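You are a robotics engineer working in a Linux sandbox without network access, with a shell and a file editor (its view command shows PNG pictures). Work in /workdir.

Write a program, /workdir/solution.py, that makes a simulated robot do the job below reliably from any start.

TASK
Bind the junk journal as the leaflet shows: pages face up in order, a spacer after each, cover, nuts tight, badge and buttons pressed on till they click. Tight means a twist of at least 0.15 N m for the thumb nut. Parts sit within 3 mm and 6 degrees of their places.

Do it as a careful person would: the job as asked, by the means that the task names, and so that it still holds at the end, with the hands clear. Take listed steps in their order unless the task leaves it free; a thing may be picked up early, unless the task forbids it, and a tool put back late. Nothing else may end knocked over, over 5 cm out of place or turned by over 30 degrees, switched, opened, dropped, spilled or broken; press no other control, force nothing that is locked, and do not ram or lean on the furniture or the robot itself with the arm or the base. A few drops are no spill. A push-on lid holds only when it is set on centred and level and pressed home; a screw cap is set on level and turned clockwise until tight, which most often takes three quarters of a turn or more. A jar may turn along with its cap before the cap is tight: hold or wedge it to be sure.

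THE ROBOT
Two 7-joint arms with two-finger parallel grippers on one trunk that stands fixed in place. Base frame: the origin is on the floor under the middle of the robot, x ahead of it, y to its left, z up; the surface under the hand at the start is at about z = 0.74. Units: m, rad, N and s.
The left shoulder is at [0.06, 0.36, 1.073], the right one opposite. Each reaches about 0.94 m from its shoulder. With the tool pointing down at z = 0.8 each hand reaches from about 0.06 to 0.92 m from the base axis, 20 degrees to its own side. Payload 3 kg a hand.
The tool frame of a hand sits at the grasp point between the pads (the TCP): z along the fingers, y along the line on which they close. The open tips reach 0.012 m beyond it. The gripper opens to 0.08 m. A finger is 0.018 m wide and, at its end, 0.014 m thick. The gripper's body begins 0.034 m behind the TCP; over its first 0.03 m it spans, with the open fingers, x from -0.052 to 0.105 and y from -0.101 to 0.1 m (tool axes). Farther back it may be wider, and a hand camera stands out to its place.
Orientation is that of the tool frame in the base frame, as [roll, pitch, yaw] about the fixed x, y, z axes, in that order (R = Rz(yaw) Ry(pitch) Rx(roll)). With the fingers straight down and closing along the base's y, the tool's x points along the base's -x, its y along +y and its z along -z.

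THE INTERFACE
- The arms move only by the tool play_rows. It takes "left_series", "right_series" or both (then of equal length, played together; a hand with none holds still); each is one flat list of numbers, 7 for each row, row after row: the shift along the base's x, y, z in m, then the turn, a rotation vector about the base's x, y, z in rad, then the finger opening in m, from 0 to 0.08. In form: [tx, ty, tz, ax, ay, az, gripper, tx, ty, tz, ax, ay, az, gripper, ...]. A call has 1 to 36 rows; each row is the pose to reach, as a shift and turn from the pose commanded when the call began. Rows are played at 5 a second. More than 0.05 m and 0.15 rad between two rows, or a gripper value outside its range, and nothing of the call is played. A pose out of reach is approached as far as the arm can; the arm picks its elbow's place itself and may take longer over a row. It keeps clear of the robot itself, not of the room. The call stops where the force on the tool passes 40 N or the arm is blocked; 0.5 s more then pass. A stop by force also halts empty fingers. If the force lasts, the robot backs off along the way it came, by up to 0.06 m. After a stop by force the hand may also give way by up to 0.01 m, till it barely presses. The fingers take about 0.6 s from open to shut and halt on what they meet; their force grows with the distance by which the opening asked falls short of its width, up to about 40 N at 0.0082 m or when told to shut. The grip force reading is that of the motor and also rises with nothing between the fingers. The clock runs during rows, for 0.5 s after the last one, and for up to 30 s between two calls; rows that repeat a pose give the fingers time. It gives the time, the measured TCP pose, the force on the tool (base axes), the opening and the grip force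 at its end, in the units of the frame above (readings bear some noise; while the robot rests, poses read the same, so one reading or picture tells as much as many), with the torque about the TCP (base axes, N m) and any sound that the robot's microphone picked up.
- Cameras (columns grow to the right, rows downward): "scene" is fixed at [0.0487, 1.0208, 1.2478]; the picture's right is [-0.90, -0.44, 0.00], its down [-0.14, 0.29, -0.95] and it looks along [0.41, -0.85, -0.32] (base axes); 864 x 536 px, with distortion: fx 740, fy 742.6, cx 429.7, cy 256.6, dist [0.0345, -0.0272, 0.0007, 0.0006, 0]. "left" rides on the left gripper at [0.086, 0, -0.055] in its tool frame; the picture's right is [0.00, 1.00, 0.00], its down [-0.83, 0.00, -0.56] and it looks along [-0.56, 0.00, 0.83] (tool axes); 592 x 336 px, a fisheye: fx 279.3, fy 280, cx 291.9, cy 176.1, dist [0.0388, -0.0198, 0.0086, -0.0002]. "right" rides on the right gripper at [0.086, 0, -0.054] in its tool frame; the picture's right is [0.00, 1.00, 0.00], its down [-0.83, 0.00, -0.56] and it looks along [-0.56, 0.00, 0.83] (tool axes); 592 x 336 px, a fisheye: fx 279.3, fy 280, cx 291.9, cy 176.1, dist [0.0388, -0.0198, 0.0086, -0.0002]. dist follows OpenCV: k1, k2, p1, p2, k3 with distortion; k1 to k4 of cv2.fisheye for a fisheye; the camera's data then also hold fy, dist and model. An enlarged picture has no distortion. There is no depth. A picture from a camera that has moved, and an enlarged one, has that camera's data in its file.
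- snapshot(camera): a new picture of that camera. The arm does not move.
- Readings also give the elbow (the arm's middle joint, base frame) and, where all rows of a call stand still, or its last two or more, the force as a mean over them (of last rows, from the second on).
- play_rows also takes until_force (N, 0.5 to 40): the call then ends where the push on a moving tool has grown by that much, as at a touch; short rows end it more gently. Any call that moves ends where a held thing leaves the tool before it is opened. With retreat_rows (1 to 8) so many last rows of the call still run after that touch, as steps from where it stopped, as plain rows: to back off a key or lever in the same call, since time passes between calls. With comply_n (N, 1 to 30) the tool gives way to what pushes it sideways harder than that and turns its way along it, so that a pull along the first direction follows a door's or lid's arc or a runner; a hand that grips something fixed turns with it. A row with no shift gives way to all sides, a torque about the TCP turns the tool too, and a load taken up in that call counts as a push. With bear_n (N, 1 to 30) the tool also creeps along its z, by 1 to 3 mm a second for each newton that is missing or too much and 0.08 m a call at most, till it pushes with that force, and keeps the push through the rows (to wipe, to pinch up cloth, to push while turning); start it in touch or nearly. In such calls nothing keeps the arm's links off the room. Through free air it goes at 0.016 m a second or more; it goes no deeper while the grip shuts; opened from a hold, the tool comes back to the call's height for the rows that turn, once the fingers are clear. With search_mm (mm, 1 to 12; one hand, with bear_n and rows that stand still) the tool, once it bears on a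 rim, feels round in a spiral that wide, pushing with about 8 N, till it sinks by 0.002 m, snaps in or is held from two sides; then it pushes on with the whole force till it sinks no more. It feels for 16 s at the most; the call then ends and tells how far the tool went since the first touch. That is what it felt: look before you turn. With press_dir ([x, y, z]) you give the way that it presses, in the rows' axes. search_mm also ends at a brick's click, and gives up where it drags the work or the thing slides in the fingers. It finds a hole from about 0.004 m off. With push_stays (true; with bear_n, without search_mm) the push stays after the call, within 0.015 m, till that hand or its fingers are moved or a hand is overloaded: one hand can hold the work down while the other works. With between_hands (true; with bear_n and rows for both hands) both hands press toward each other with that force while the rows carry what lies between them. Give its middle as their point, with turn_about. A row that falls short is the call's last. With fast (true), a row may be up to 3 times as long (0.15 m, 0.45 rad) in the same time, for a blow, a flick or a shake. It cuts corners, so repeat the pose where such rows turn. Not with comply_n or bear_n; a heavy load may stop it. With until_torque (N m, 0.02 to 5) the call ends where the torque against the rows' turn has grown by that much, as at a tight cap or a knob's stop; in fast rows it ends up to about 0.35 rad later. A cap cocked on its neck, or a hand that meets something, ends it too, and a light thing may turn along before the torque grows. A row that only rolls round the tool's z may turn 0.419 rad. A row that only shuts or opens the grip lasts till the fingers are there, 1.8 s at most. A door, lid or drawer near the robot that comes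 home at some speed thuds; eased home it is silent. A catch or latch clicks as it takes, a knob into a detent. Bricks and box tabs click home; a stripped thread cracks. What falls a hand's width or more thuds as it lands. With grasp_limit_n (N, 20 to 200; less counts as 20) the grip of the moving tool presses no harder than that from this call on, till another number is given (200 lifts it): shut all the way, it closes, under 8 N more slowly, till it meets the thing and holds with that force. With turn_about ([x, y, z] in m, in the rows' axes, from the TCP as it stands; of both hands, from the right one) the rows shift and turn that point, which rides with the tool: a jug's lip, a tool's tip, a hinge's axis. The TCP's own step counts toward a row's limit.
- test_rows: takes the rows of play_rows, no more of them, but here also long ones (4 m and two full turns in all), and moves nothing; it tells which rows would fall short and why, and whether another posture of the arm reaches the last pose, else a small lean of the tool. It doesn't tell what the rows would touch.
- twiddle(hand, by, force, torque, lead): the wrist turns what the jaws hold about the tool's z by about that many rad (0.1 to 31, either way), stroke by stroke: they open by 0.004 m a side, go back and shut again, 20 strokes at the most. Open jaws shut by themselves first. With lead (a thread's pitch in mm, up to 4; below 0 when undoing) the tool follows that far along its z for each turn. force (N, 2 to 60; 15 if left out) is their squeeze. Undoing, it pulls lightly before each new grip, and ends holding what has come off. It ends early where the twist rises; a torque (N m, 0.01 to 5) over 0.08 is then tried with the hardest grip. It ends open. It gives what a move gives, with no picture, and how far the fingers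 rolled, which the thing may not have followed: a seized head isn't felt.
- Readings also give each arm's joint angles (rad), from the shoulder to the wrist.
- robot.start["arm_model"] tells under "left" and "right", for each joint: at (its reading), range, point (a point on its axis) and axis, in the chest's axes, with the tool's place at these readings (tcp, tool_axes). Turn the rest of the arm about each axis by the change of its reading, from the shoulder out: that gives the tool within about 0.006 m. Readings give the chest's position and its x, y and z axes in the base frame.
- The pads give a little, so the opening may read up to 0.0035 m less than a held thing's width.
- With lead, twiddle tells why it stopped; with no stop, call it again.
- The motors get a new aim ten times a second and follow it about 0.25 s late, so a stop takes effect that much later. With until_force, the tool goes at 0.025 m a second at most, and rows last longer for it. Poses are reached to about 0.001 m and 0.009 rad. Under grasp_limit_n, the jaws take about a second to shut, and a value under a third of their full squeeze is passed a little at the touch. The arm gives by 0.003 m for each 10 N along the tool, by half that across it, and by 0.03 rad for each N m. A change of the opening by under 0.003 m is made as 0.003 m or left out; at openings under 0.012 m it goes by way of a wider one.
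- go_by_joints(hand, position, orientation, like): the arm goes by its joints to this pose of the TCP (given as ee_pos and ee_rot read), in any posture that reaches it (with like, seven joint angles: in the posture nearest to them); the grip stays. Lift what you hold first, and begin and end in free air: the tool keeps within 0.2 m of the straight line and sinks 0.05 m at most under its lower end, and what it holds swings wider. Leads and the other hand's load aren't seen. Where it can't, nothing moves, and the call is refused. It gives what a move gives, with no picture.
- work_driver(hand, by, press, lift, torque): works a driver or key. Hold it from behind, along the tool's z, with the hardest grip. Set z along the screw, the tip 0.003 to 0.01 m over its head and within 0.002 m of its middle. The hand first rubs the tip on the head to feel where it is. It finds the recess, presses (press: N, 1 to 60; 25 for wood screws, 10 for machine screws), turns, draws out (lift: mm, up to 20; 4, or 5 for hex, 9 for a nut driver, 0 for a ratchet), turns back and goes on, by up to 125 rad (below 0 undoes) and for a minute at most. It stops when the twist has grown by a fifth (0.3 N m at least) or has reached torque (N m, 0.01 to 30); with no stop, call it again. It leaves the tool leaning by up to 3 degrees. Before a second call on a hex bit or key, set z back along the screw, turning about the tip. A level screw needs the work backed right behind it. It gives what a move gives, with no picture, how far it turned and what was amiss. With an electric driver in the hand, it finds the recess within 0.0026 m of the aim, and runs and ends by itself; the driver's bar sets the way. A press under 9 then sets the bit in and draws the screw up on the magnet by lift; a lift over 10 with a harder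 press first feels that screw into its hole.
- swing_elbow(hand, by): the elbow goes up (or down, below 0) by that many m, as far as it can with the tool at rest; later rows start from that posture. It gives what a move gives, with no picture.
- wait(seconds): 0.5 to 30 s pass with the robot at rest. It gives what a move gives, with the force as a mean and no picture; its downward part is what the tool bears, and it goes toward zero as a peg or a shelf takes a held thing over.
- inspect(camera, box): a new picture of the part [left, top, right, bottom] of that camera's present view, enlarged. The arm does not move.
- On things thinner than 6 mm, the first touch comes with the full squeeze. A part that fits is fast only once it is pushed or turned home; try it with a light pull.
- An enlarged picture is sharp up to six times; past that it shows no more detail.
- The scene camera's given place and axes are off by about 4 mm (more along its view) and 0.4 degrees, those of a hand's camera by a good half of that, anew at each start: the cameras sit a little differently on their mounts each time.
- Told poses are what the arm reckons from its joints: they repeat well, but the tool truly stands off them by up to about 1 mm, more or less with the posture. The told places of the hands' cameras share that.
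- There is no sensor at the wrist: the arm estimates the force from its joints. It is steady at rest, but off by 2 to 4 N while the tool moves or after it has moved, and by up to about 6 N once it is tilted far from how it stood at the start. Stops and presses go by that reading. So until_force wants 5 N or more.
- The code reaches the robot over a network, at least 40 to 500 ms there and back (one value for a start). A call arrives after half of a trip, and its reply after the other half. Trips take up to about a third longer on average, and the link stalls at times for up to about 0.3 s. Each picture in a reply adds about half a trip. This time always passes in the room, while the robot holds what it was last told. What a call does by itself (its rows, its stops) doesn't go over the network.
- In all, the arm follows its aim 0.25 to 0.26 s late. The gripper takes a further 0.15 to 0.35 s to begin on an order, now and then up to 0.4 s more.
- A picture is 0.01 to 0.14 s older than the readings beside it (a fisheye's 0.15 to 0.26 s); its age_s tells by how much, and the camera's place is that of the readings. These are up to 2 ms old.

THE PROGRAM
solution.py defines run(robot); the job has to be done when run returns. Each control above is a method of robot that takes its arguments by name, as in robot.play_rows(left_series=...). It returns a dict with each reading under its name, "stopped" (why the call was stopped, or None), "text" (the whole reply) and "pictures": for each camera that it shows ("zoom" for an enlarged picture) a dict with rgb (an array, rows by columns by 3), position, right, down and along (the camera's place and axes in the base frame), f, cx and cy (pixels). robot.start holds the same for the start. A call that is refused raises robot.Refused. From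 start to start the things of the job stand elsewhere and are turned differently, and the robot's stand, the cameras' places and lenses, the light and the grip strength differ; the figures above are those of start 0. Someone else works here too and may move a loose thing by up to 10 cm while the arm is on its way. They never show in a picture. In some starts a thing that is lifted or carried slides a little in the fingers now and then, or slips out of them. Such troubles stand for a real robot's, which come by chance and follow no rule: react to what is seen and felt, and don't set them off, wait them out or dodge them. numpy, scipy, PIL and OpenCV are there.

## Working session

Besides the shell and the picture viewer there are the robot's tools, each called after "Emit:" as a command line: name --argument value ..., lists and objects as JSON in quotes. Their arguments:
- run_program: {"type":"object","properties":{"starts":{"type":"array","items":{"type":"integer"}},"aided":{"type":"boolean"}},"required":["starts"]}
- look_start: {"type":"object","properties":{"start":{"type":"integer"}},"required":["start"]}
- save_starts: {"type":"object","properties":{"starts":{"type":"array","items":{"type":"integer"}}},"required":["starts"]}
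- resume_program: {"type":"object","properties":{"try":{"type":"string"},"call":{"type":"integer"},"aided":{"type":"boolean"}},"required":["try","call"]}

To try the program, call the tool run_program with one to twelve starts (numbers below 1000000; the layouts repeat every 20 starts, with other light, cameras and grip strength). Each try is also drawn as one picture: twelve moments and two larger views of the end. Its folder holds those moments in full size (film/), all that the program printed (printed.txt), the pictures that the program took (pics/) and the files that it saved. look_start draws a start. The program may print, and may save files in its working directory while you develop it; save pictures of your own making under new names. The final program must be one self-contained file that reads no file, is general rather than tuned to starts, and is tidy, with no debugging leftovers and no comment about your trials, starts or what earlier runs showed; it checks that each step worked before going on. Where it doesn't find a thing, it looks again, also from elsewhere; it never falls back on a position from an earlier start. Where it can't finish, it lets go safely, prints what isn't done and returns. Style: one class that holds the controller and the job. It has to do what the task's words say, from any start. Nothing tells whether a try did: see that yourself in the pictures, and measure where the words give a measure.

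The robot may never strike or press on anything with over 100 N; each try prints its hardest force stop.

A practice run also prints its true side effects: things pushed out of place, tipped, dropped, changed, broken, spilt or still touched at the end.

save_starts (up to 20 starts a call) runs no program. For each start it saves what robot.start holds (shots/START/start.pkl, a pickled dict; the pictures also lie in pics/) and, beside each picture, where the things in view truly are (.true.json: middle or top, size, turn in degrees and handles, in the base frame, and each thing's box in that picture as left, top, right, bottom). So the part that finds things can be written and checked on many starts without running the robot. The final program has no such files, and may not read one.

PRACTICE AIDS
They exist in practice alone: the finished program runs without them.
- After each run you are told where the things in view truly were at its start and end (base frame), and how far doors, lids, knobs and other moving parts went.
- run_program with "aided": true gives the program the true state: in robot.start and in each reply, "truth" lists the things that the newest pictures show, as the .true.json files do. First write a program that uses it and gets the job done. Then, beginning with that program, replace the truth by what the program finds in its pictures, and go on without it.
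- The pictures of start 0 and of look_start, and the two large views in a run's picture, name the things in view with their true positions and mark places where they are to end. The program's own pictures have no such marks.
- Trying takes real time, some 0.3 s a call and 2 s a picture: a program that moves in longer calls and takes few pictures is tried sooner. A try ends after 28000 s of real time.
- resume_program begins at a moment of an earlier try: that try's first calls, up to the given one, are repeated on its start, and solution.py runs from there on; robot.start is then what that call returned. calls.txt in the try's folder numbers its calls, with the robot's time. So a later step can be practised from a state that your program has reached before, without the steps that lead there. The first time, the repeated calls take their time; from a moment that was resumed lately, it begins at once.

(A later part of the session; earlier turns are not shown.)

```bash
cd /workdir && wc -l src/*.py dev/*.py && cat dev/build.sh && cat src/1_head.py
```

```text
   583 src/1_head.py
   229 src/2_ctrl.py
   381 src/3_job.py
    74 dev/ba.py
    41 dev/base.py
    11 dev/col.py
    29 dev/det.py
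    20 dev/dropper.py
     5 dev/ed.py
    84 dev/geo.py
    35 dev/geo2.py
    18 dev/geo3.py
     5 dev/geo4.py
    30 dev/hooks.py
    20 dev/layouts.py
    27 dev/lib.py
    32 dev/lost.py
    20 dev/mont.py
    27 dev/names.py
    17 dev/re_pin.py
    19 dev/seat.py
    12 dev/show.py
    15 dev/t1.py
    23 dev/t_common.py
    41 dev/t_drop.py
    16 dev/t_grip.py
    50 dev/t_nut.py
    71 dev/t_phys.py
    56 dev/t_press.py
    27 dev/t_press0.py
     6 dev/t_res.py
     2 dev/t_short.py
    12 dev/t_survey.py
    16 dev/t_x.py
     7 dev/topng.py
  2061 total
#!/bin/bash
# build.sh [test tail]: development build; with no argument, the job with hooks
cd /workdir; cat src/*.py dev/hooks.py $1 > solution.py; python3 -m py_compile solution.py
"""Binds the junk journal: pages and spacers, cover, thumb nuts, badge and buttons.

Lengths are in mm, angles in rad; a pose is a 4 x 4 matrix. A part's frame lies in the middle of
its underside, with x toward its top end (the cut corners of a page, the crown of the mask).
"""
import contextlib
import itertools

import cv2
import numpy as np
from scipy.spatial.transform import Rotation

PAGE_ORDER = ("blue", "red", "yellow", "green", "purple")
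# The range of hue (degrees), of saturation and of brightness (0 to 1) of each part's upper face.
COLOURS = {"blue": (165, 260, 0.15, 1, 0, 1), "red": (-15, 19, 0.5, 1, 0, 1), "yellow": (32, 62, 0.5, 1, 0.4, 1),
           "green": (68, 160, 0.25, 1, 0, 1), "purple": (265, 343, 0.2, 1, 0, 1), "cover": (0, 360, 0, 0.35, 0, 0.55),
           "spacer": (5, 40, 0.15, 0.8, 0, 1), "badge": (25, 60, 0.4, 1, 0, 1), "nut": (0, 360, 0, 1, 0, 1),
           "button": (0, 360, 0, 0.5, 0.3, 1), "back": (20, 45, 0.3, 0.7, 0.25, 1)}
TWIST = 0.3                       # N m on a nut: twice what counts as tight, as the arm feels it only roughly,
TWIST_PER_GRIP = 0.008            # but no more than this for each N of grip, or the pads slip
TABLE_GUESS = 740.0
TIP = 12.0                        # the fingertips, beyond the tool's frame
CARRY = 110.0                     # height over the table at which the tool clears the posts
BLOCK_TOP, BACK_TOP, POST_TOP, POST_RADIUS = 19.3, 20.0, 76.0, 2.5
SPINE = 19.0
POSTS = ((42.0, SPINE), (-42.0, SPINE))
BADGE_STUD = (0.0, -9.0)
BUTTON_STUDS = ((47.0, -11.0), (-47.0, -11.0))
# The length and width of the raised piece that each page has where the cover has the badge's stud.
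ORNAMENTS = {"blue": (29, 29), "red": (42, 26), "yellow": (52, 26), "green": (29, 29), "purple": (42, 26), "cover": (5.7, 5.7)}
SHOULDER = {"left": np.array([60.0, 360.0, 1073.0]), "right": np.array([60.0, -360.0, 1073.0])}
SIDE = {"left": 1.0, "right": -1.0}
DOWN = np.diag([-1.0, 1.0, -1.0, 1.0])
# The undersides of the gripper's body, its rear box, its camera and its wrist: x from, x to, half width, z.
GRIPPER = ((-22, 22, 94, -34), (-24, 24, 102, -42), (-54, -24, 45, -44), (74, 111, 15, -50), (-50, 50, 100, -105))
BODY = np.array([(x, y, z) for low, high, half, z in GRIPPER
                 for x in np.linspace(low, high, 8) for y in np.linspace(-half, half, half // 3 + 1)])
FINGER = np.array([(x, y * (14.5 + 0.25 * up), TIP - up) for x in (-9, -3, 3, 9) for y in (0, 0.5, 1) for up in range(0, 46, 5)])


# ---------------------------------------------------------------- poses

def pose(x=0.0, y=0.0, z=0.0, yaw=0.0, pitch=0.0):
    (cos_y, cos_p), (sin_y, sin_p) = np.cos([yaw, pitch]), np.sin([yaw, pitch])
    return np.array([[cos_y * cos_p, -sin_y, cos_y * sin_p, x], [sin_y * cos_p, cos_y, sin_y * sin_p, y], [-sin_p, 0, cos_p, z], [0, 0, 0, 1]])


def nudge(six):
    """The pose of a shift and a rotation vector."""
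    matrix = np.eye(4)
    matrix[:3, :3] = cv2.Rodrigues(np.array(six[3:], float))[0]
    matrix[:3, 3] = six[:3]
    return matrix


def six_of(matrix):
    return np.r_[matrix[:3, 3], Rotation.from_matrix(matrix[:3, :3]).as_rotvec()]


def inv(matrix):
    return np.linalg.inv(matrix)


def apply(matrix, points):
    return np.asarray(points, float) @ matrix[:3, :3].T + matrix[:3, 3]


def yaw_of(matrix):
    return np.arctan2(matrix[1, 0], matrix[0, 0])


def lean_of(matrix):
    return np.arccos(np.clip(abs(matrix[2, 2]), 0.0, 1.0))


def levelled(matrix):
    return pose(*matrix[:3, 3], yaw_of(matrix))


def at_height(matrix, z):
    return pose(z=z - matrix[2, 3]) @ matrix


def wrap(angle, middle=0.0, period=2 * np.pi):
    return (angle - middle + period / 2) % period - period / 2 + middle


def apart(first, second):
    """The level distance between two poses."""
    return np.linalg.norm(first[:2, 3] - second[:2, 3])


def heading(hand, tool):
    """The tool's yaw, unwrapped to the range through which that wrist turns."""
    return wrap(yaw_of(tool @ DOWN), -1.4 * SIDE[hand])


def in_reach(hand, tool):
    wrist = tool[:3, 3] - 207 * tool[:3, 2] - SHOULDER[hand]
    roll = SIDE[hand] * (heading(hand, tool) - np.arctan2(wrist[1], wrist[0]))
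    return 285 < np.linalg.norm(wrist) < 795 and -3.3 < roll < 1.75


OVERLOOK = pose(z=POST_TOP + 18) @ DOWN     # the tool, in the jig's frame, when its camera checks the book


# ---------------------------------------------------------------- shapes
# Edges are rows of twelve numbers: a point, the edge's direction there, and two normals, of which
# one has to be turned to the camera for the edge to show.

def rim(corners, z, step, face=1, wall=False):
    """Edge samples round an anticlockwise polygon: a face that is turned up (1) or down (-1), and may have a wall."""
    corners = np.array(corners, float)
    rows = []
    for a, b in zip(corners, np.roll(corners, -1, axis=0)):
        length = np.linalg.norm(b - a)
        along = (b - a) / length
        count = max(1, round(length / step))
        for i in range(count):
            other = (along[1], -along[0], 0) if wall and len(rows) % 2 else (0, 0, face)
            rows.append((*(a + (b - a) * (i + 0.5) / count), z, *along, 0, 0, 0, face, *other))
    return np.array(rows)


def box(x, y, half_x, half_y):
    return [(x - half_x, y - half_y), (x + half_x, y - half_y), (x + half_x, y + half_y), (x - half_x, y + half_y)]


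def circle(x, y, radius, count):
    turn = np.arange(count) * 2 * np.pi / count
    return np.c_[x + radius * np.cos(turn), y + radius * np.sin(turn)]


def ring(x, y, radius, z, count, face=1, wall=False):
    return rim(circle(x, y, radius / np.cos(np.pi / count), count), z, np.inf, face, wall)


def slab(corners, height, step, holes=(), count=20):
    return np.vstack([edges for z, face in ((height, 1), (0.0, -1))
                      for edges in [rim(corners, z, step, face, wall=True)] + [ring(x, y, 2.92, z, count, face) for x, y in holes]])


def sight_axes(eye, middle):
    """The direction from a point to eye, the level one across it, and the one that looks up."""
    sight = (eye - middle) / np.linalg.norm(eye - middle)
    across = np.cross([0, 0, 1], sight + 1e-6)
    across /= np.linalg.norm(across)
    return sight, across, np.cross(sight, across)


def flanks(eye, top, radius, length):
    """The two sides of an upright cylinder, as seen from eye, unless that is nearly along it."""
    sight, across, up = sight_axes(eye, np.array(top))
    return [(*(top + side * radius * across - [0, 0, drop]), 0, 0, 1, *sight, *sight)
            for drop in np.arange(0.5, length, 1 / max(up[2], 0.1)) for side in (-1, 1) if up[2] > 0.3]


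def post_edges(eye):
    """The outline of the two round-tipped posts, as seen from eye."""
    rows = []
    for x, y in POSTS:
        ball = np.array([x, y, POST_TOP - POST_RADIUS])
        sight, across, up = sight_axes(eye, ball)
        rows += flanks(eye, ball, POST_RADIUS, 10)
        for turn in np.linspace(0.2, np.pi - 0.2, 8):
            out = np.cos(turn) * across + np.sin(turn) * up
            rows.append((*(ball + POST_RADIUS * out), *np.cross(sight, out), *sight, *sight))
    return rows


def nut_edges(eye):
    return flanks(eye, [0, 0, 11.5], 11.1, 8)


def button_edges(eye):
    """A button's sides, its upper rim where the dome doesn't hide it, and the dome where that stands out."""
    middle, axes = np.array([0, 0, 5.0]), np.array([7.7, 7.7, 4.0])
    sight, across, up = sight_axes(eye, middle)
    points, ray = (BUTTON_RIM[:, :3] - middle) / axes, sight / axes / np.linalg.norm(sight / axes)
    hidden = (points @ ray < 0) & (np.linalg.norm(np.cross(points, ray), axis=1) < 1) & (sight[2] > 0)
    rows = list(BUTTON_RIM[~hidden]) + flanks(eye, middle, 8.5, 5)
    for turn in np.linspace(0.1, np.pi - 0.1, 20):
        out = np.cos(turn) * across + np.sin(turn) * up
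        point = axes ** 2 * out / np.linalg.norm(axes * out)
        if point @ out > 8.5 * np.linalg.norm(out[:2]):
            rows.append((*(middle + point), *np.cross(sight, out), *sight, *sight))
    return rows


BUTTON_RIM = ring(0, 0, 8.5, 5.0, 48, wall=True)
SHEET = [(-68, -28), (59, -28), (68, -19), (68, 19), (59, 28), (-68, 28)]
STRIP = box(0, 0, 53, 7)
PLATE = box(0, 0, 90, 50)
HALF_MASK = [(22.4, 2.2), (21.5, 3.8), (20.2, 5.4), (18.6, 6.8), (16.6, 8.1), (14.8, 8.9), (12.7, 9.8), (8.9, 10.7), (4.2, 11.3),
             (0.6, 11.3), (0.7, 13.3), (0.2, 14.3), (-1.3, 15.1), (-3.4, 15.5), (-5.8, 15.4), (-7.3, 14.8), (-8.7, 14.1), (-9.9, 13.1),
             (-10.6, 11.9), (-10.9, 10.1), (-13.5, 9.3), (-15.9, 8.2), (-17.6, 7.2), (-19.4, 5.8), (-21.5, 3.3), (-22.4, 1.9)]
MASK = [(23.2, 0)] + HALF_MASK + [(-23.2, 0)] + [(x, -y) for x, y in HALF_MASK[::-1]]
BLOCKS = [(x, y, 7.95, 4.2) for x in (-56, 50) for y in (-32.7, 32.7)] + [(x, 0, 4.65, 13.9) for x in (-73.2, 73.2)]

# outline, top: the upper face; edges: all sharp edges; rounded: gives the outline of round features;
# waist: the height at which it is gripped; bite: how far the fingertips reach beyond that;
# least, grain, turns: the score that counts as a sighting, and the steps of a search in place and in yaw.
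SHAPES = {
    "jig": dict(outline=PLATE, top=5.0, rounded=post_edges, edges=np.vstack(
        [rim(PLATE, 5.0, 7)] + [rim(box(*block), BLOCK_TOP, 4) for block in BLOCKS] + [ring(0, y, 3.5, 6.4, 10) for y in (-41, 41)])),
    "posts": dict(outline=box(0, 19, 46, 4), top=POST_TOP, rounded=post_edges, edges=np.zeros((0, 12))),
    "foot": dict(top=0.0, edges=rim([(0, -60), (0, 60)], 0.0, 6)),
    "page": dict(outline=SHEET, top=2.5, waist=1.25, bite=2.25, least=0.58, grain=2.0, turns=range(0, 360, 3),
                 edges=slab(SHEET, 2.5, 3, POSTS)),
    "cover": dict(outline=SHEET, top=4.0, waist=2.0, bite=3.0, least=0.64, grain=2.0, turns=range(0, 360, 3), edges=np.vstack(
        [slab(SHEET, 4.0, 3, POSTS, 12), rim(box(0, 10, 65, 0.65), 4.0, 8), rim(box(*BADGE_STUD, 2.85, 2.85), 7.6, 2)]
        + [ring(x, y, 1.2, 8.9, 6) for x, y in BUTTON_STUDS])),
    "spacer": dict(outline=STRIP, top=6.0, waist=3.0, bite=2.0, least=0.52, grain=1.5, turns=range(-90, 90, 3),
                   edges=slab(STRIP, 6.0, 2.5, [(x, 0) for x, _ in POSTS], 24)),
    "nut": dict(outline=circle(0, 0, 11.2, 24), top=12.0, waist=7.5, bite=2.0, least=0.64, grain=1.0, turns=[0], rounded=nut_edges,
                edges=np.vstack([ring(0, 0, 10.7, 12.0, 48, wall=True), ring(0, 0, 3.36, 12.0, 32), ring(0, 0, 10.9, 3.0, 56, -1, wall=True),
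                                 ring(0, 0, 6.2, 0.0, 36, -1), ring(0, 0, 3.3, 0.0, 24, -1)])),
    "button": dict(outline=circle(0, 0, 8.5, 24), top=5.0, waist=2.5, bite=1.5, least=0.62, grain=0.8, turns=[0], rounded=button_edges,
                   edges=np.vstack([ring(0, 0, 8.45, 0.1, 64, -1, wall=True), ring(0, 0, 2.75, 0.0, 24, -1)])),
    "badge": dict(outline=MASK, top=8.0, waist=4.0, bite=2.0, least=0.48, grain=1.2, turns=range(0, 360, 5),
                  edges=np.vstack([slab(MASK, 8.0, 1.5), rim(box(0, 0, 3.45, 3.45), 0.0, 1.0, -1)])),
}


def kind_of(name):
    return "page" if name in PAGE_ORDER + ("back",) else name


def is_round(kind):
    return kind in ("nut", "button")


def is_long(kind):
    return kind in ("page", "cover", "spacer")


def edges_of(kind, eye):
    """The edges of a shape that are turned to eye (in its frame)."""
    shape = SHAPES[kind]
    edges = np.vstack([shape["edges"], np.reshape(shape["rounded"](eye), (-1, 12))]) if "rounded" in shape else shape["edges"]
    sight = eye - edges[:, :3]
    facing = np.maximum((sight * edges[:, 6:9]).sum(axis=1), (sight * edges[:, 9:]).sum(axis=1))
    return edges[facing > 0.1 * np.linalg.norm(sight, axis=1)]


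def middle_of(kind, where):
    return apply(where, [0, 0, SHAPES[kind]["top"] / 2])


def posed(kind, middle, rotation):
    return pose(*middle) @ rotation @ pose(z=-SHAPES[kind]["top"] / 2)


def attitudes(kind, yaws, tilts):
    """A part turned by each of yaws and tipped by each of tilts (degrees): a long one about its length, others any way."""
    sides = circle(0, 0, 1, 2 if is_long(kind) else 12 if is_round(kind) else 8)
    return [pose(yaw=yaw) @ nudge([0, 0, 0, *(np.radians(tilt) * side), 0])
            for tilt in tilts for side in sides[:None if tilt % 180 else 1] for yaw in np.radians(yaws)]


def grips_of(name):
    """The ways to grip a part: the pose between the fingertips, the width, whether it can be fitted so, and a price."""
    kind = kind_of(name)
    shape = SHAPES[kind]
    for turn in np.radians(range(0, 360, 180 if is_long(kind) else 10)):
        across = np.array(shape["outline"]) @ (-np.sin(turn), np.cos(turn))
        for shift in {"page": (0, -10, 10, -45, 45), "cover": (0, -10, 10, -45, 45), "spacer": (0, -50, 50)}.get(kind, (0,)):
            ready = abs(shift) < 12 and (turn == 0 or kind == "spacer" or is_round(kind))
            jaws = pose(yaw=turn) @ pose(shift, (across.max() + across.min()) / 2, shape["waist"] - shape["bite"])
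            yield jaws, np.ptp(across), ready, 0.12 * abs(shift)
    if name in ORNAMENTS:
        for quarter in range(4):
            yield pose(*BADGE_STUD, shape["top"] + 1, quarter * np.pi / 2), ORNAMENTS[name][1 - quarter % 2], False, 1 + 2 * (quarter % 2)


# ---------------------------------------------------------------- pictures

def told_camera(picture):
    camera = pose(*np.multiply(picture["position"], 1000))
    camera[:3, :3] = Rotation.from_matrix(np.c_[picture["right"], picture["down"], picture["along"]]).as_matrix()
    return camera


def project(view, points):
    """Pixels of points given in the camera's frame."""
    x, y, z = np.moveaxis(points, -1, 0)
    if view["dist"] is None:
        scale = 1 / np.maximum(z, 1.0)
    else:
        radius = np.maximum(np.hypot(x, y), 1e-9)
        angle = np.arctan2(radius, z)
        scale = angle * np.polyval([*view["dist"][::-1], 1.0], angle ** 2) / radius
    return np.stack([view["cx"] + view["fx"] * x * scale, view["cy"] + view["fy"] * y * scale], axis=-1)


def sample(image, pixels):
    pixels = pixels.astype(np.float32)
    return cv2.remap(image, pixels[..., 0], pixels[..., 1], cv2.INTER_LINEAR, borderMode=cv2.BORDER_REPLICATE)
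< truncated lines 339-354 >
....multiply(corner, (1, side, 1)) - eye) / rays for corner in corners]
            enter, leave = np.minimum(*steps).max(axis=-1), np.maximum(*steps).min(axis=-1)
            clear &= (enter > leave) | (enter > 0.99) | (leave < 0)
    return clear


def plan_view(view, plane, half, grain):
    """The picture as drawn on a square of a pose's x-y plane: the colours, and where they are seen."""
    steps = grain * np.arange(-round(half / grain), round(half / grain) + 1)
    points = apply(plane, np.stack(np.meshgrid(steps, steps, [0.0], indexing="ij"), axis=-1)[:, :, 0])
    spread = grain * view["fx"] / np.linalg.norm(plane[:3, 3] - view["camera"][:3, 3])
    image = cv2.GaussianBlur(view["image"], (0, 0), 0.35 * spread) if spread > 1.5 else view["image"]
    seen = cv2.resize(in_sight(view, points[::3, ::3]).astype(np.uint8), points.shape[:2], interpolation=cv2.INTER_NEAREST)
    return sample(image, project(view, apply(inv(view["camera"]), points))), seen > 0


def edge_maps(colours, seen):
    """How clear an edge runs through each cell of a plan view, for each of twelve directions."""
    logs = cv2.GaussianBlur(np.log(colours + 15), (0, 0), 0.7)
    by_x, by_y = np.gradient(logs, axis=(0, 1))
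    xx, xy, yy = (np.einsum("ijk,ijk->ij", a, b) for a, b in ((by_x, by_x), (by_x, by_y), (by_y, by_y)))
    slopes = [np.sqrt(abs(xx * cos ** 2 + 2 * xy * cos * sin + yy * sin ** 2)) for cos, sin in circle(0, 0, 1, 24)[:12].tolist()]
    clear = [np.maximum(slopes[index - 6] - slopes[index], 0) for index in range(12)]
    return [np.where(seen, value / (value + 0.05), np.float32(0.25)) for value in clear]


def stencil(kind, where, eye, walls):
    """A shape's edges, cast from eye onto the x-y plane: their places, and which of twelve directions they have."""
    edges = edges_of(kind, apply(inv(where), eye))
    edges = edges[walls | ((edges[:, 8] > 0) & (abs(edges[:, 5]) < 0.9))]
    ends = apply(where, [edges[:, :3], edges[:, :3] + 0.1 * edges[:, 3:6]])
    start, end = eye[:2] + (ends[..., :2] - eye[:2]) * eye[2] / (eye[2] - ends[..., 2:])
    return start, np.round(np.arctan2(*(end - start).T[::-1]) * 12 / np.pi).astype(int) % 12


def matches(view, kind, guesses, span, grain, walls=False):
    """Yields, best first, how well and at which pose a shape's edges show, within span of one of the guesses."""
    plane, half = pose(*apply(guesses[0], [0, 0, SHAPES[kind]["top"]])), round(span / grain)
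    eye = view["camera"][:3, 3] - plane[:3, 3]
    stencils = [stencil(kind, pose(*-plane[:3, 3]) @ guess, eye, walls) for guess in guesses]
    maps = edge_maps(*plan_view(view, plane, max(abs(places).max() for places, _ in stencils) + span + 2 * grain, grain))
    peaks = []
    for guess, (places, directions) in zip(guesses, stencils):
        scores = np.zeros((2 * half + 1, 2 * half + 1), np.float32)
        corners = np.round(places / grain).astype(int) + len(maps[0]) // 2 - half
        for (i, j), direction in zip(corners.tolist(), directions):
            scores += maps[direction][i:i + len(scores), j:j + len(scores)]
        cells = np.argwhere(scores == cv2.dilate(scores, np.ones((5, 5), np.uint8)))
        cells = cells[np.argsort(-scores[tuple(cells.T)])[:12]]
        peaks += [(float(scores[i, j]) / len(places), i - half, j - half, guess) for i, j in cells]
    for score, i, j, guess in sorted(peaks, key=lambda peak: -peak[0]):
        step = grain * (1 - (guess[2, 3] - guesses[0][2, 3]) / eye[2])
        yield score, pose(step * i, step * j) @ guess


def distinct(found, count, gap, lever=0.0):
    """The first matches that differ by more than gap; a turn counts as the way it makes at the end of lever."""
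    kept = []
    for score, where in itertools.islice(found, 400):
        if all(np.hypot(apart(where, other), lever * np.linalg.norm((where - other)[:3, :2])) > gap for _, other in kept):
            kept.append((score, where))
            if len(kept) == count:
                break
    return kept


def turned(where, degrees):
    return [where @ pose(yaw=yaw) for yaw in np.radians(degrees)]


def along_sight(view, kind, where, z):
    """The pose at height z that looks the same from the camera, but for its size."""
    eye, top = view["camera"][:3, 3], apply(where, [0, 0, SHAPES[kind]["top"]])
    return pose(*(eye - top) * (z - where[2, 3]) / (eye[2] - top[2])) @ where


def trace(view, kind, where, reach):
    """Looks across each edge that should show, as far as reach, for the edge in the picture.

    Gives the model's points, the pixels found, the directions looked along, the pixels to a mm,
    and the edges' contrast (zero where there is none).
    """
    edges = edges_of(kind, apply(inv(where), view["camera"][:3, 3]))
    edges = edges[in_sight(view, apply(where, edges[:, :3]))]
    if len(edges) < 12:
        return None
    to_camera = inv(view["camera"]) @ where
    points = apply(to_camera, edges[:, :3])
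    pixels = project(view, points)
    along = project(view, apply(to_camera, edges[:, :3] + 0.1 * edges[:, 3:6])) - pixels
    along /= np.linalg.norm(along, axis=1, keepdims=True)
    across = along[:, ::-1] * [-1, 1]
    scale = view["fx"] / np.linalg.norm(points, axis=1)
    width = np.maximum(reach * scale, 1.0)[:, None]
    count = int(4 * width.max()) + 6
    offsets = 0.5 * np.arange(-count, count + 1)
    line = pixels[:, None] + offsets[:, None] * across[:, None]
    stride = np.clip(0.15 * scale, 0.7, 2.0)[:, None, None] * along[:, None]
    profile = sum(sample(view["image"], line + i * stride) for i in range(-2, 3)) / 5
    slope = np.linalg.norm(profile[:, 4:] - profile[:, :-4], axis=2)
    contrast = (slope / (profile[:, 2:-2].mean(axis=2) + 40))[:, 1:-1]
    before, middle, after, offsets = slope[:, :-2], slope[:, 1:-1], slope[:, 2:], offsets[3:-3]
    merit = (middle >= before) * (middle > after) * (contrast > 0.035) * contrast / (contrast + 0.15)
    merit = merit * np.exp(-0.5 * (offsets / width) ** 2) * (abs(offsets) < 2 * width + 1)
    peak = np.arange(len(edges)), merit.argmax(axis=1)
    bend = np.minimum(before[peak] - 2 * middle[peak] + after[peak], -1e-6)
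    found = offsets[peak[1]] + np.clip(0.25 * (before[peak] - after[peak]) / bend, -0.5, 0.5)
    return edges[:, :3], pixels + found[:, None] * across, across, scale, contrast[peak] * (merit[peak] > 0)


def solve(misfit, start, slack, tolerance):
    """Robust least squares; slack is how far each unknown is expected to stray from zero."""
    values, slack = np.array(start, float), np.array(slack, float)
    for _ in range(4):
        errors, weights = misfit(values)
        slopes = np.array([(misfit(values + step)[0] - errors) / 1e-3 for step in np.diag(1e-3 * slack)]).T
        weights = weights / (1 + (errors / tolerance) ** 2) / tolerance ** 2
        normal = slopes.T @ (weights[:, None] * slopes) + np.eye(len(values))
        values -= slack * np.linalg.solve(normal, slopes.T @ (weights * errors) + values / slack)
    return values


def edge_errors(view, where, traced):
    """The distances in mm between traced edges and those of the model, and their weights."""
    points, found, across, scale, contrast = traced
    pixels = project(view, apply(inv(view["camera"]) @ where, points))
    return ((pixels - found) * across).sum(axis=1) / scale, contrast / (contrast + 0.1)


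def fit(views, kind, guess, slack, reach=1.5):
    """Lays a shape's edges on those in the pictures; gives its pose and the share of edges found there."""
    values = np.zeros(6)
    for width in np.geomspace(reach, 0.25, 6):
        traces = [(view, trace(view, kind, guess @ nudge(values), width)) for view in views]
        traces = [(view, traced) for view, traced in traces if traced]
        if not traces:
            return guess, 0.0

        def misfit(trial):
            where = guess @ nudge(trial)
            return np.hstack([edge_errors(view, where, traced) for view, traced in traces])

        values = solve(misfit, values, slack, 0.5 * width)
    where = guess @ nudge(values)
    return where, min(np.mean(agreement(view, kind, where) > 0) for view in views)


def agreement(view, kind, where):
    """For each edge that should show, how clearly it does: 0 to 1."""
    traced = trace(view, kind, where, 0.25)
    if traced is None:
        return np.zeros(1)
    errors, weights = edge_errors(view, where, traced)
    return weights * (abs(errors) < np.maximum(0.45 if kind == "nut" else 0.27, 0.9 / traced[3]))


def clearness(view, kind, where):
    return agreement(view, kind, where).mean()


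def evidence(views, kind, where):
    """Grows with every edge that shows, and falls with every one that should and doesn't."""
    return sum((agreement(view, kind, where) - 0.33).sum() for view in views)


def locate(view, kind, guesses, span, slack):
    """The clearest of the fits that begin at the best matches near the guesses."""
    starts = distinct(matches(view, kind, guesses, span, 0.5, walls=True), 6, 1.5, 20)
    fits = [fit([view], kind, start, slack, reach=1.0) for _, start in starts]
    return max(fits, key=lambda found: clearness(view, kind, found[0]))


def has_colour(view, name, where):
    """Whether the upper face of what lies there has the colour of that part."""
    shape = SHAPES[kind_of(name)]
    points = apply(where, [(part * x, part * y, shape["top"]) for part in (0.6, 0.7, 0.85)
                           for x, y in rim(shape["outline"], 0, 4)[:, :2]])
    seen = in_sight(view, points)
    if seen.mean() < 0.3:
        return False
    colours = sample(view["image"], project(view, apply(inv(view["camera"]), points[seen]))[None])
    hue, saturation, brightness = cv2.cvtColor(np.median(colours, axis=1)[None] / 255, cv2.COLOR_RGB2HSV)[0, 0]
    lows, highs = np.reshape(COLOURS[name], (3, 2)).T
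    values = np.array([lows[0] + (hue - lows[0]) % 360, saturation, min(brightness, 1)])
    return bool(((lows <= values) & (values <= highs)).all())


def may_be(view, name, where):
    return has_colour(view, name, where) or (kind_of(name) in ("page", "cover") and has_colour(view, "back", where))


def sightings(view, kind, middle, span):
    """The scores and poses, best first, of what has the outline of a kind of part, within span of a point on the table."""
    shape = SHAPES[kind]
    rough = [found for z in ((3.0, 14.0) if is_long(kind) else (0.0,)) for found in distinct(matches(
        view, kind, turned(pose(z=z) @ pose(*middle), shape["turns"]), span, shape["grain"]), 12, 10)]
    fine = {"badge": range(0, 360, 3), "spacer": range(-3, 4), "nut": [0], "button": [0]}.get(kind, [*range(-3, 4), *range(177, 184)])
    found = []
    for score, where in distinct(sorted(rough, key=lambda item: -item[0]), 24, 10):
        if score > 0.42:
            guesses = [guess for z in (0, 5, 9.5, 14) for guess in turned(along_sight(view, kind, where, middle[2] + z), fine)]
            found.append(next(matches(view, kind, guesses, 4, 0.6)))
    return sorted([item for item in found if item[0] > shape["least"]], key=lambda item: -item[0])


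def suspects(view, name, middle, span):
    """The poses, best first, of what may be that part in any attitude, within span of a point on the table."""
    kind = kind_of(name)
    found = []
    for tilts in {"spacer": ([0], [90]), "badge": ([0], [40, 75])}.get(
            kind, ([0, 25], [40, 52], [65, 78]) if is_long(kind) else ([0, 180], [30, 60, 90, 120, 150])):
        rotations = attitudes(kind, [0] if is_round(kind) else range(0, 180, 3) if is_long(kind) else range(0, 360, 8), tilts)
        for z in (6, 22, 45, 68) if is_long(kind) else (8, 62):
            guesses = [posed(kind, middle + [0, 0, z], rotation) for rotation in rotations]
            rough = matches(view, kind, guesses, span, max(SHAPES[kind]["grain"], 1.0), walls=kind not in ("page", "cover"))
            found += [where for _, where in distinct(rough, 10, 8) if may_be(view, name, where)]
    fits = [fit([view], kind, where, slack_of(kind, 4, 10, 0.15), reach=2.0)[0] for where in found]
    return sorted([(evidence([view], kind, where), where) for where in fits], key=lambda item: -item[0])


def examine(view, kind, rough, table):
    """The fits, best first, of a part in any attitude and at any height on the sight line to a rough pose."""
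    yaws = [0] if is_round(kind) else np.degrees(yaw_of(rough)) + np.add.outer((0, 180), (0, -1.5, 1.5) if is_long(kind) else (0, -6, 6)).ravel()
    rotations = attitudes(kind, yaws, range(0, 181, 12 if is_long(kind) else 15 if is_round(kind) else 22))
    eye, middle = view["camera"][:3, 3], middle_of(kind, rough)
    middles = [eye + (middle - eye) * (eye[2] - table - z) / (eye[2] - middle[2]) for z in (5, 15, 30, 48, 68)]
    guesses = [posed(kind, point, rotation) for point in middles for rotation in rotations]
    starts = distinct(matches(view, kind, guesses, 7, 0.9 if is_long(kind) else 0.5, walls=True), 16, 4, 15)
    fits = [fit([view], kind, start, slack_of(kind, 4, 10, 0.15), reach=2.5 if is_long(kind) else 1.2)[0] for _, start in starts]
    return sorted(fits, key=lambda where: -evidence([view], kind, where))


def triangulate(views, kind, poses, table):
    """The pose that fits two pictures best, starting from poses that fit the first; and its share of edges."""
    fits = []
    for where in poses:
        guesses = [along_sight(views[0], kind, where, where[2, 3] + rise) for rise in sorted(range(-16, 17, 2), key=abs)]
        _, start = next(matches(views[1], kind, guesses, 1.2, 0.6, walls=True))
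        fits.append(fit(views, kind, start, slack_of(kind, 3, 3, 0.15), reach=1.5))
    return max(fits, key=lambda found: evidence(views, kind, found[0]))


def clutter_map(view, plane, half):
    """How clear an edge lies at each mm of a square of the plane: the borders of things show, soft shadows don't."""
    return np.clip(4 * np.max(edge_maps(*plan_view(view, plane, half, 1.0)), axis=0) - 2, 0, 1)


def clutter_round(view, kind, where):
    """The clutter within 100 mm of a part, in its frame, without the part itself."""
    shape = SHAPES[kind]
    outline = np.c_[shape["outline"], np.zeros(len(shape["outline"]))]
    eye = apply(inv(where), view["camera"][:3, 3])
    shadow = np.vstack([outline, eye + (outline - eye) * eye[2] / (eye[2] - shape["top"])])[:, 1::-1]
    own = cv2.fillConvexPoly(np.zeros((201, 201), np.uint8), cv2.convexHull(np.round(shadow + 100).astype(np.int32)), 1)
    clutter = clutter_map(view, where, 100) * (cv2.distanceTransform(1 - own, cv2.DIST_L2, 3) > 3.5)
    return cv2.GaussianBlur(clutter, (0, 0), 2.0)


def slack_of(kind, shift=3.0, height=3.0, lean=0.05):
    """How far a fit may shift, lift, lean and turn a kind of part."""
    return shift, shift, height, lean, lean, 1e-4 if is_round(kind) else 0.05


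class Slipped(Exception):
    """The part has left the fingers."""


class Unfinished(Exception):
    """A step could not be done."""
```

```bash
cd /workdir && cat src/2_ctrl.py
```

```text
class Binder:
    """The controller of both arms and the job. One hand works at a time; the other is parked."""

    def __init__(self, robot):
        self.robot = robot
        self.reading = robot.start
        self.mounts, self.lenses = {}, robot.start["pictures"]
        for self.hand in ("right", "left"):
            axes = np.array(robot.start["arm_model"][self.hand]["tool_axes"]) @ robot.start["chest axes"]
            tool = self.tool()
            tool[:3, :3] = Rotation.from_matrix(axes.T).as_matrix()
            self.mounts[self.hand] = inv(tool) @ told_camera(self.lenses[self.hand])
        self.mount_errors = {hand: np.eye(4) for hand in SIDE}
        self.opening = 80.0
        self.heard = ""
        self.table = TABLE_GUESS
        self.jig, self.jig_for = None, {}
        self.play_in_jig = np.eye(4)      # the loose back cover, in the jig's frame
        self.stack_top = BACK_TOP
        self.leaflet = pose(x=160)        # its foot, in the jig's frame: close behind until it has been seen
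        self.hints = {name: [] for name in COLOURS}
        self.held = None                  # the part in the fingers, in the tool's frame
        self.grip_width = None
        self.resting_place = None         # where that part can be put down

    # ------------------------------------------------------------ arms

    def tool(self):
        tool = pose(*np.multiply(self.reading[self.hand + "_ee_pos"], 1000))
        tool[:3, :3] = Rotation.from_euler("xyz", self.reading[self.hand + "_ee_rot"]).as_matrix()
        return tool

    def width(self):
        return 1000 * self.reading[self.hand + "_width"]

    def heading(self, tool):
        return heading(self.hand, tool)

    def play(self, tools, **options):
        """Plays one row for each tool pose; gives the reason of a stop, if any."""
        start = self.tool()
        series = []
        for tool in tools:
            turn = Rotation.from_matrix(tool[:3, :3] @ start[:3, :3].T).as_rotvec()
            series += [*(tool[:3, 3] - start[:3, 3]) / 1000, *turn, self.opening / 1000]
        self.reading = self.robot.play_rows(**{self.hand + "_series": [float(value) for value in series]}, **options)
        self.heard += str(self.reading.get("heard", ""))
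        if self.held is not None and self.width() < 0.6 * self.grip_width:
            self.held = None
            raise Slipped
        return self.reading["stopped"]

    def move(self, *goals, pace=40.0, rest=1, **options):
        """Goes along straight lines through the goals, by pace mm a row; gives the reason of a stop, if any."""
        tools, last = [], self.tool()
        for goal in goals:
            turn = self.heading(goal) - self.heading(last)
            lean = six_of(inv(last) @ pose(yaw=-turn) @ goal)[3:]
            shift = goal[:3, 3] - last[:3, 3]
            count = int(max(np.linalg.norm(shift) / pace, (abs(turn) + np.linalg.norm(lean)) / 0.13)) + 1
            for part in np.arange(1, count + 1) / count:
                tool = pose(yaw=part * turn) @ last @ nudge([0, 0, 0, *(part * lean)])
                tool[:3, 3] = last[:3, 3] + part * shift
                tools.append(tool)
            last = goal
        while tools:
            count = 20 if abs(self.heading(last) - self.heading(self.tool())) > 2.5 else 30
            rows, tools = tools[:count], tools[count:]
            stop = self.play(rows + ([] if tools else [last] * rest), **options)
            if stop:
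                return stop
        return None

    def settle(self, goal):
        """Goes to the goal and takes out what the arm fell short by."""
        for _ in range(4):
            self.move(goal, pace=15.0, rest=2)
            error = six_of(inv(goal) @ self.tool())
            if np.linalg.norm(error[:2]) < 0.3 and abs(error[2]) < 0.5 and np.linalg.norm(error[3:]) < 0.004:
                break

    def lower(self, goal, force=8):
        """Goes straight on to the goal, slowly at the end, or until it touches; gives the way that is left."""
        back = self.tool()[:3, 3] - goal[:3, 3]
        back /= np.linalg.norm(back)
        before, left = np.inf, (self.tool() - goal)[:3, 3] @ back
        while left < before - 0.8:
            goals = [pose(*way * back) @ goal for way in (7.5, 6.0, 4.5, 3.0, 1.5) if way < left - 0.7]
            stop = self.move(*goals, goal, pace=5.0, until_force=force)
            before, left = left, (self.tool() - goal)[:3, 3] @ back
            if not stop:
                break
        return left

    def lift(self, height, pace=10.0):
        self.move(pose(z=height) @ self.tool(), pace=pace, rest=0)

    def travel(self, goal):
        """Goes up, over and down to the goal, clear of the posts."""
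        start, safe = self.tool(), self.table + CARRY
        goals = [goal]
        if apart(start, goal) > 15 or abs(self.heading(goal) - self.heading(start)) > 0.3:
            goals = [at_height(tool, safe) for tool in (start, goal) if tool[2, 3] < safe - 3] + goals
        self.move(*goals, rest=3)

    def feel(self, spot):
        """Sets the left fingertip of the open hand on a spot; gives how far over it the touch comes."""
        self.opening = 80.0
        tool = spot @ pose(y=-40, z=TIP) @ DOWN
        self.move(at_height(tool, max(self.tool()[2, 3], tool[2, 3] + 10)), pace=10.0, rest=3)
        rise = self.lower(pose(z=-4) @ tool, force=6) - 4
        self.note("touch", rise)
        self.lift(10)
        return rise

    def set_fingers(self, opening):
        self.opening = opening
        self.play([self.tool()] * 3)

    def park(self):
        self.opening = 80.0
        self.travel(pose(360, 600 * SIDE[self.hand], self.table + 280) @ DOWN)

    def use(self, hand):
        """Gets the other arm out of the way, and takes the jig's place as this arm reckons it."""
        if hand != self.hand:
            self.park()
            self.hand = hand
        if hand in self.jig_for:
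            self.jig = self.jig_for[hand]
            self.table = self.jig[2, 3]

    # ------------------------------------------------------------ cameras

    def view_of(self, picture):
        told = told_camera(picture)
        return dict(camera=told @ self.mount_errors[self.hand], tool=told @ inv(self.mounts[self.hand]),
                    opening=self.width(), image=cv2.GaussianBlur(picture["rgb"].astype(np.float32), (0, 0), 0.7),
                    fx=picture["f"], fy=picture.get("fy", picture["f"]), cx=picture["cx"], cy=picture["cy"],
                    dist=picture.get("dist"))

    def close_up(self, points):
        """An enlarged picture that takes in these points."""
        lens = self.view_of(self.lenses[self.hand])
        camera = self.tool() @ self.mounts[self.hand] @ self.mount_errors[self.hand]
        pixels = project(lens, apply(inv(camera), points))
        size = np.array(lens["image"].shape[1::-1])
        middle = np.clip((pixels.min(axis=0) + pixels.max(axis=0)) / 2, 30, size - 30)
        half = np.maximum(np.ptp(pixels, axis=0) / 2, 40)
        corners = np.r_[np.maximum(middle - half, 0), np.minimum(middle + half, size)]
        reply = self.robot.inspect(camera=self.hand, box=[int(value) for value in corners])
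        return self.view_of(reply["pictures"]["zoom"])

    def close_up_of(self, kind, where, margin=6.0):
        shape = SHAPES[kind]
        half_x, half_y = np.abs(shape["outline"]).max(axis=0) + margin
        return self.close_up(apply(where, [(x, y, shape["top"]) for x, y in box(0, 0, half_x, half_y)]))

    def aim(self, point, distance, yaw=0.0, pitch=0.6):
        """Points the camera at a point, from straight above as far as pitch (0.6) and the arm's reach allow."""
        for lean in np.arange(pitch, -0.31, -0.1):
            tool = pose(yaw=yaw, pitch=lean) @ DOWN
            tool[:3, 3] = point - apply(tool @ self.mounts[self.hand], [0, 0, distance])
            if in_reach(self.hand, tool):
                break
        self.opening = 80.0
        self.travel(tool)

    # ------------------------------------------------------------ the jig

    def find_jig(self):
        for x, y in ((580, -130), (480, -250), (680, -50), (580, -350), (580, 100)):
            self.use("right" if y < 0 else "left")
            self.aim(np.array([x, y, self.table]), 410)
            view = self.view_of(self.robot.snapshot(camera=self.hand)["pictures"][self.hand])
            _, guess = next(matches(view, "jig", turned(pose(x, y, self.table), range(-24, 25, 3)), 230, 2.0))
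            view = self.close_up_of("jig", guess, margin=25)
            guess, share = locate(view, "jig", turned(guess, np.arange(-3, 3.1, 0.5)), 12, slack_of("jig"))
            if share > 0.6:
                self.jig = at_height(levelled(guess), self.table)
                return
        raise Unfinished("the jig with the back cover was not found")

    def sight_jig(self):
        """The camera's pose, and the jig's in its frame; None if the picture doesn't tell."""
        view = self.close_up(apply(self.jig, [(x, y, 5) for x, y in box(0, 0, 96, 56)] + [(1.2 * x, y, POST_TOP + 5) for x, y in POSTS]))
        guesses = [guess for z in (0, -4, 4) for guess in turned(pose(z=z) @ self.jig, (0, -0.7, 0.7))]
        where, share = locate(view, "jig", guesses, 10, slack_of("jig"))
        self.note("jig", share)
        return (view["camera"], inv(view["camera"]) @ where) if share > 0.6 else None

    def calibrate(self, hand):
        """Finds how the camera sits on the hand, and where this arm meets the jig, from several sides."""
        self.use(hand)
        looks = []
        for turn, pitch in ((0.0, 0.6), (0.9, 0.2), (-0.9, 0.2), (0.0, -0.15), (0.5, 0.5), (-0.5, 0.5), (0.4, 0.0)):
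            if len(looks) < 4:
                self.aim(apply(self.jig, [0, 0, 25]), 235, yaw_of(self.jig) + turn, pitch)
                looks += filter(None, [self.sight_jig()])
        for back in (0, 10, 20):
            self.travel(self.jig @ pose(x=-back, z=back) @ OVERLOOK)
            overlook = self.sight_jig()
            if overlook:
                break
        if len(looks) < 4 or not overlook:
            raise Unfinished("the %s camera could not be calibrated on the jig" % hand)

        def misfit(values):
            jig = self.jig @ nudge(values[6:])
            errors = np.hstack([six_of(inv(jig) @ camera @ nudge(values[:6]) @ seen) * [1, 1, 1, 300, 300, 300]
                                for camera, seen in looks + [overlook]])
            return errors, np.ones_like(errors)

        slack = [2.5, 2.5, 4] + [0.005] * 3 + [8, 8, 3, 5e-4, 5e-4, 0.03]
        values = solve(misfit, solve(misfit, np.zeros(12), slack, 3.0), slack, 0.4)
        mount_error = nudge(values[:6])
        camera, seen = overlook
        tips = camera @ mount_error @ seen @ pose(y=SPINE, z=POST_TOP)
        jig = levelled(tips) @ pose(y=-SPINE, z=-POST_TOP)
        self.note("calibrated", hand, values * ([1] * 3 + [1000] * 3 + [1] * 3 + [1000] * 3), six_of(jig), misfit(values)[0].std())

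        # A touch on the back cover tells how the heights that the camera gives stand to the fingertips.
        rise = self.feel(jig @ pose(y=7, z=BACK_TOP))
        if abs(rise) > 3.5:
            raise Unfinished("the back cover was not felt where it was seen")
        self.mount_errors[hand] = inv(self.mounts[hand]) @ pose(z=-rise) @ self.mounts[hand] @ mount_error
        self.jig_for[hand] = pose(z=rise) @ jig
        self.use(hand)
```

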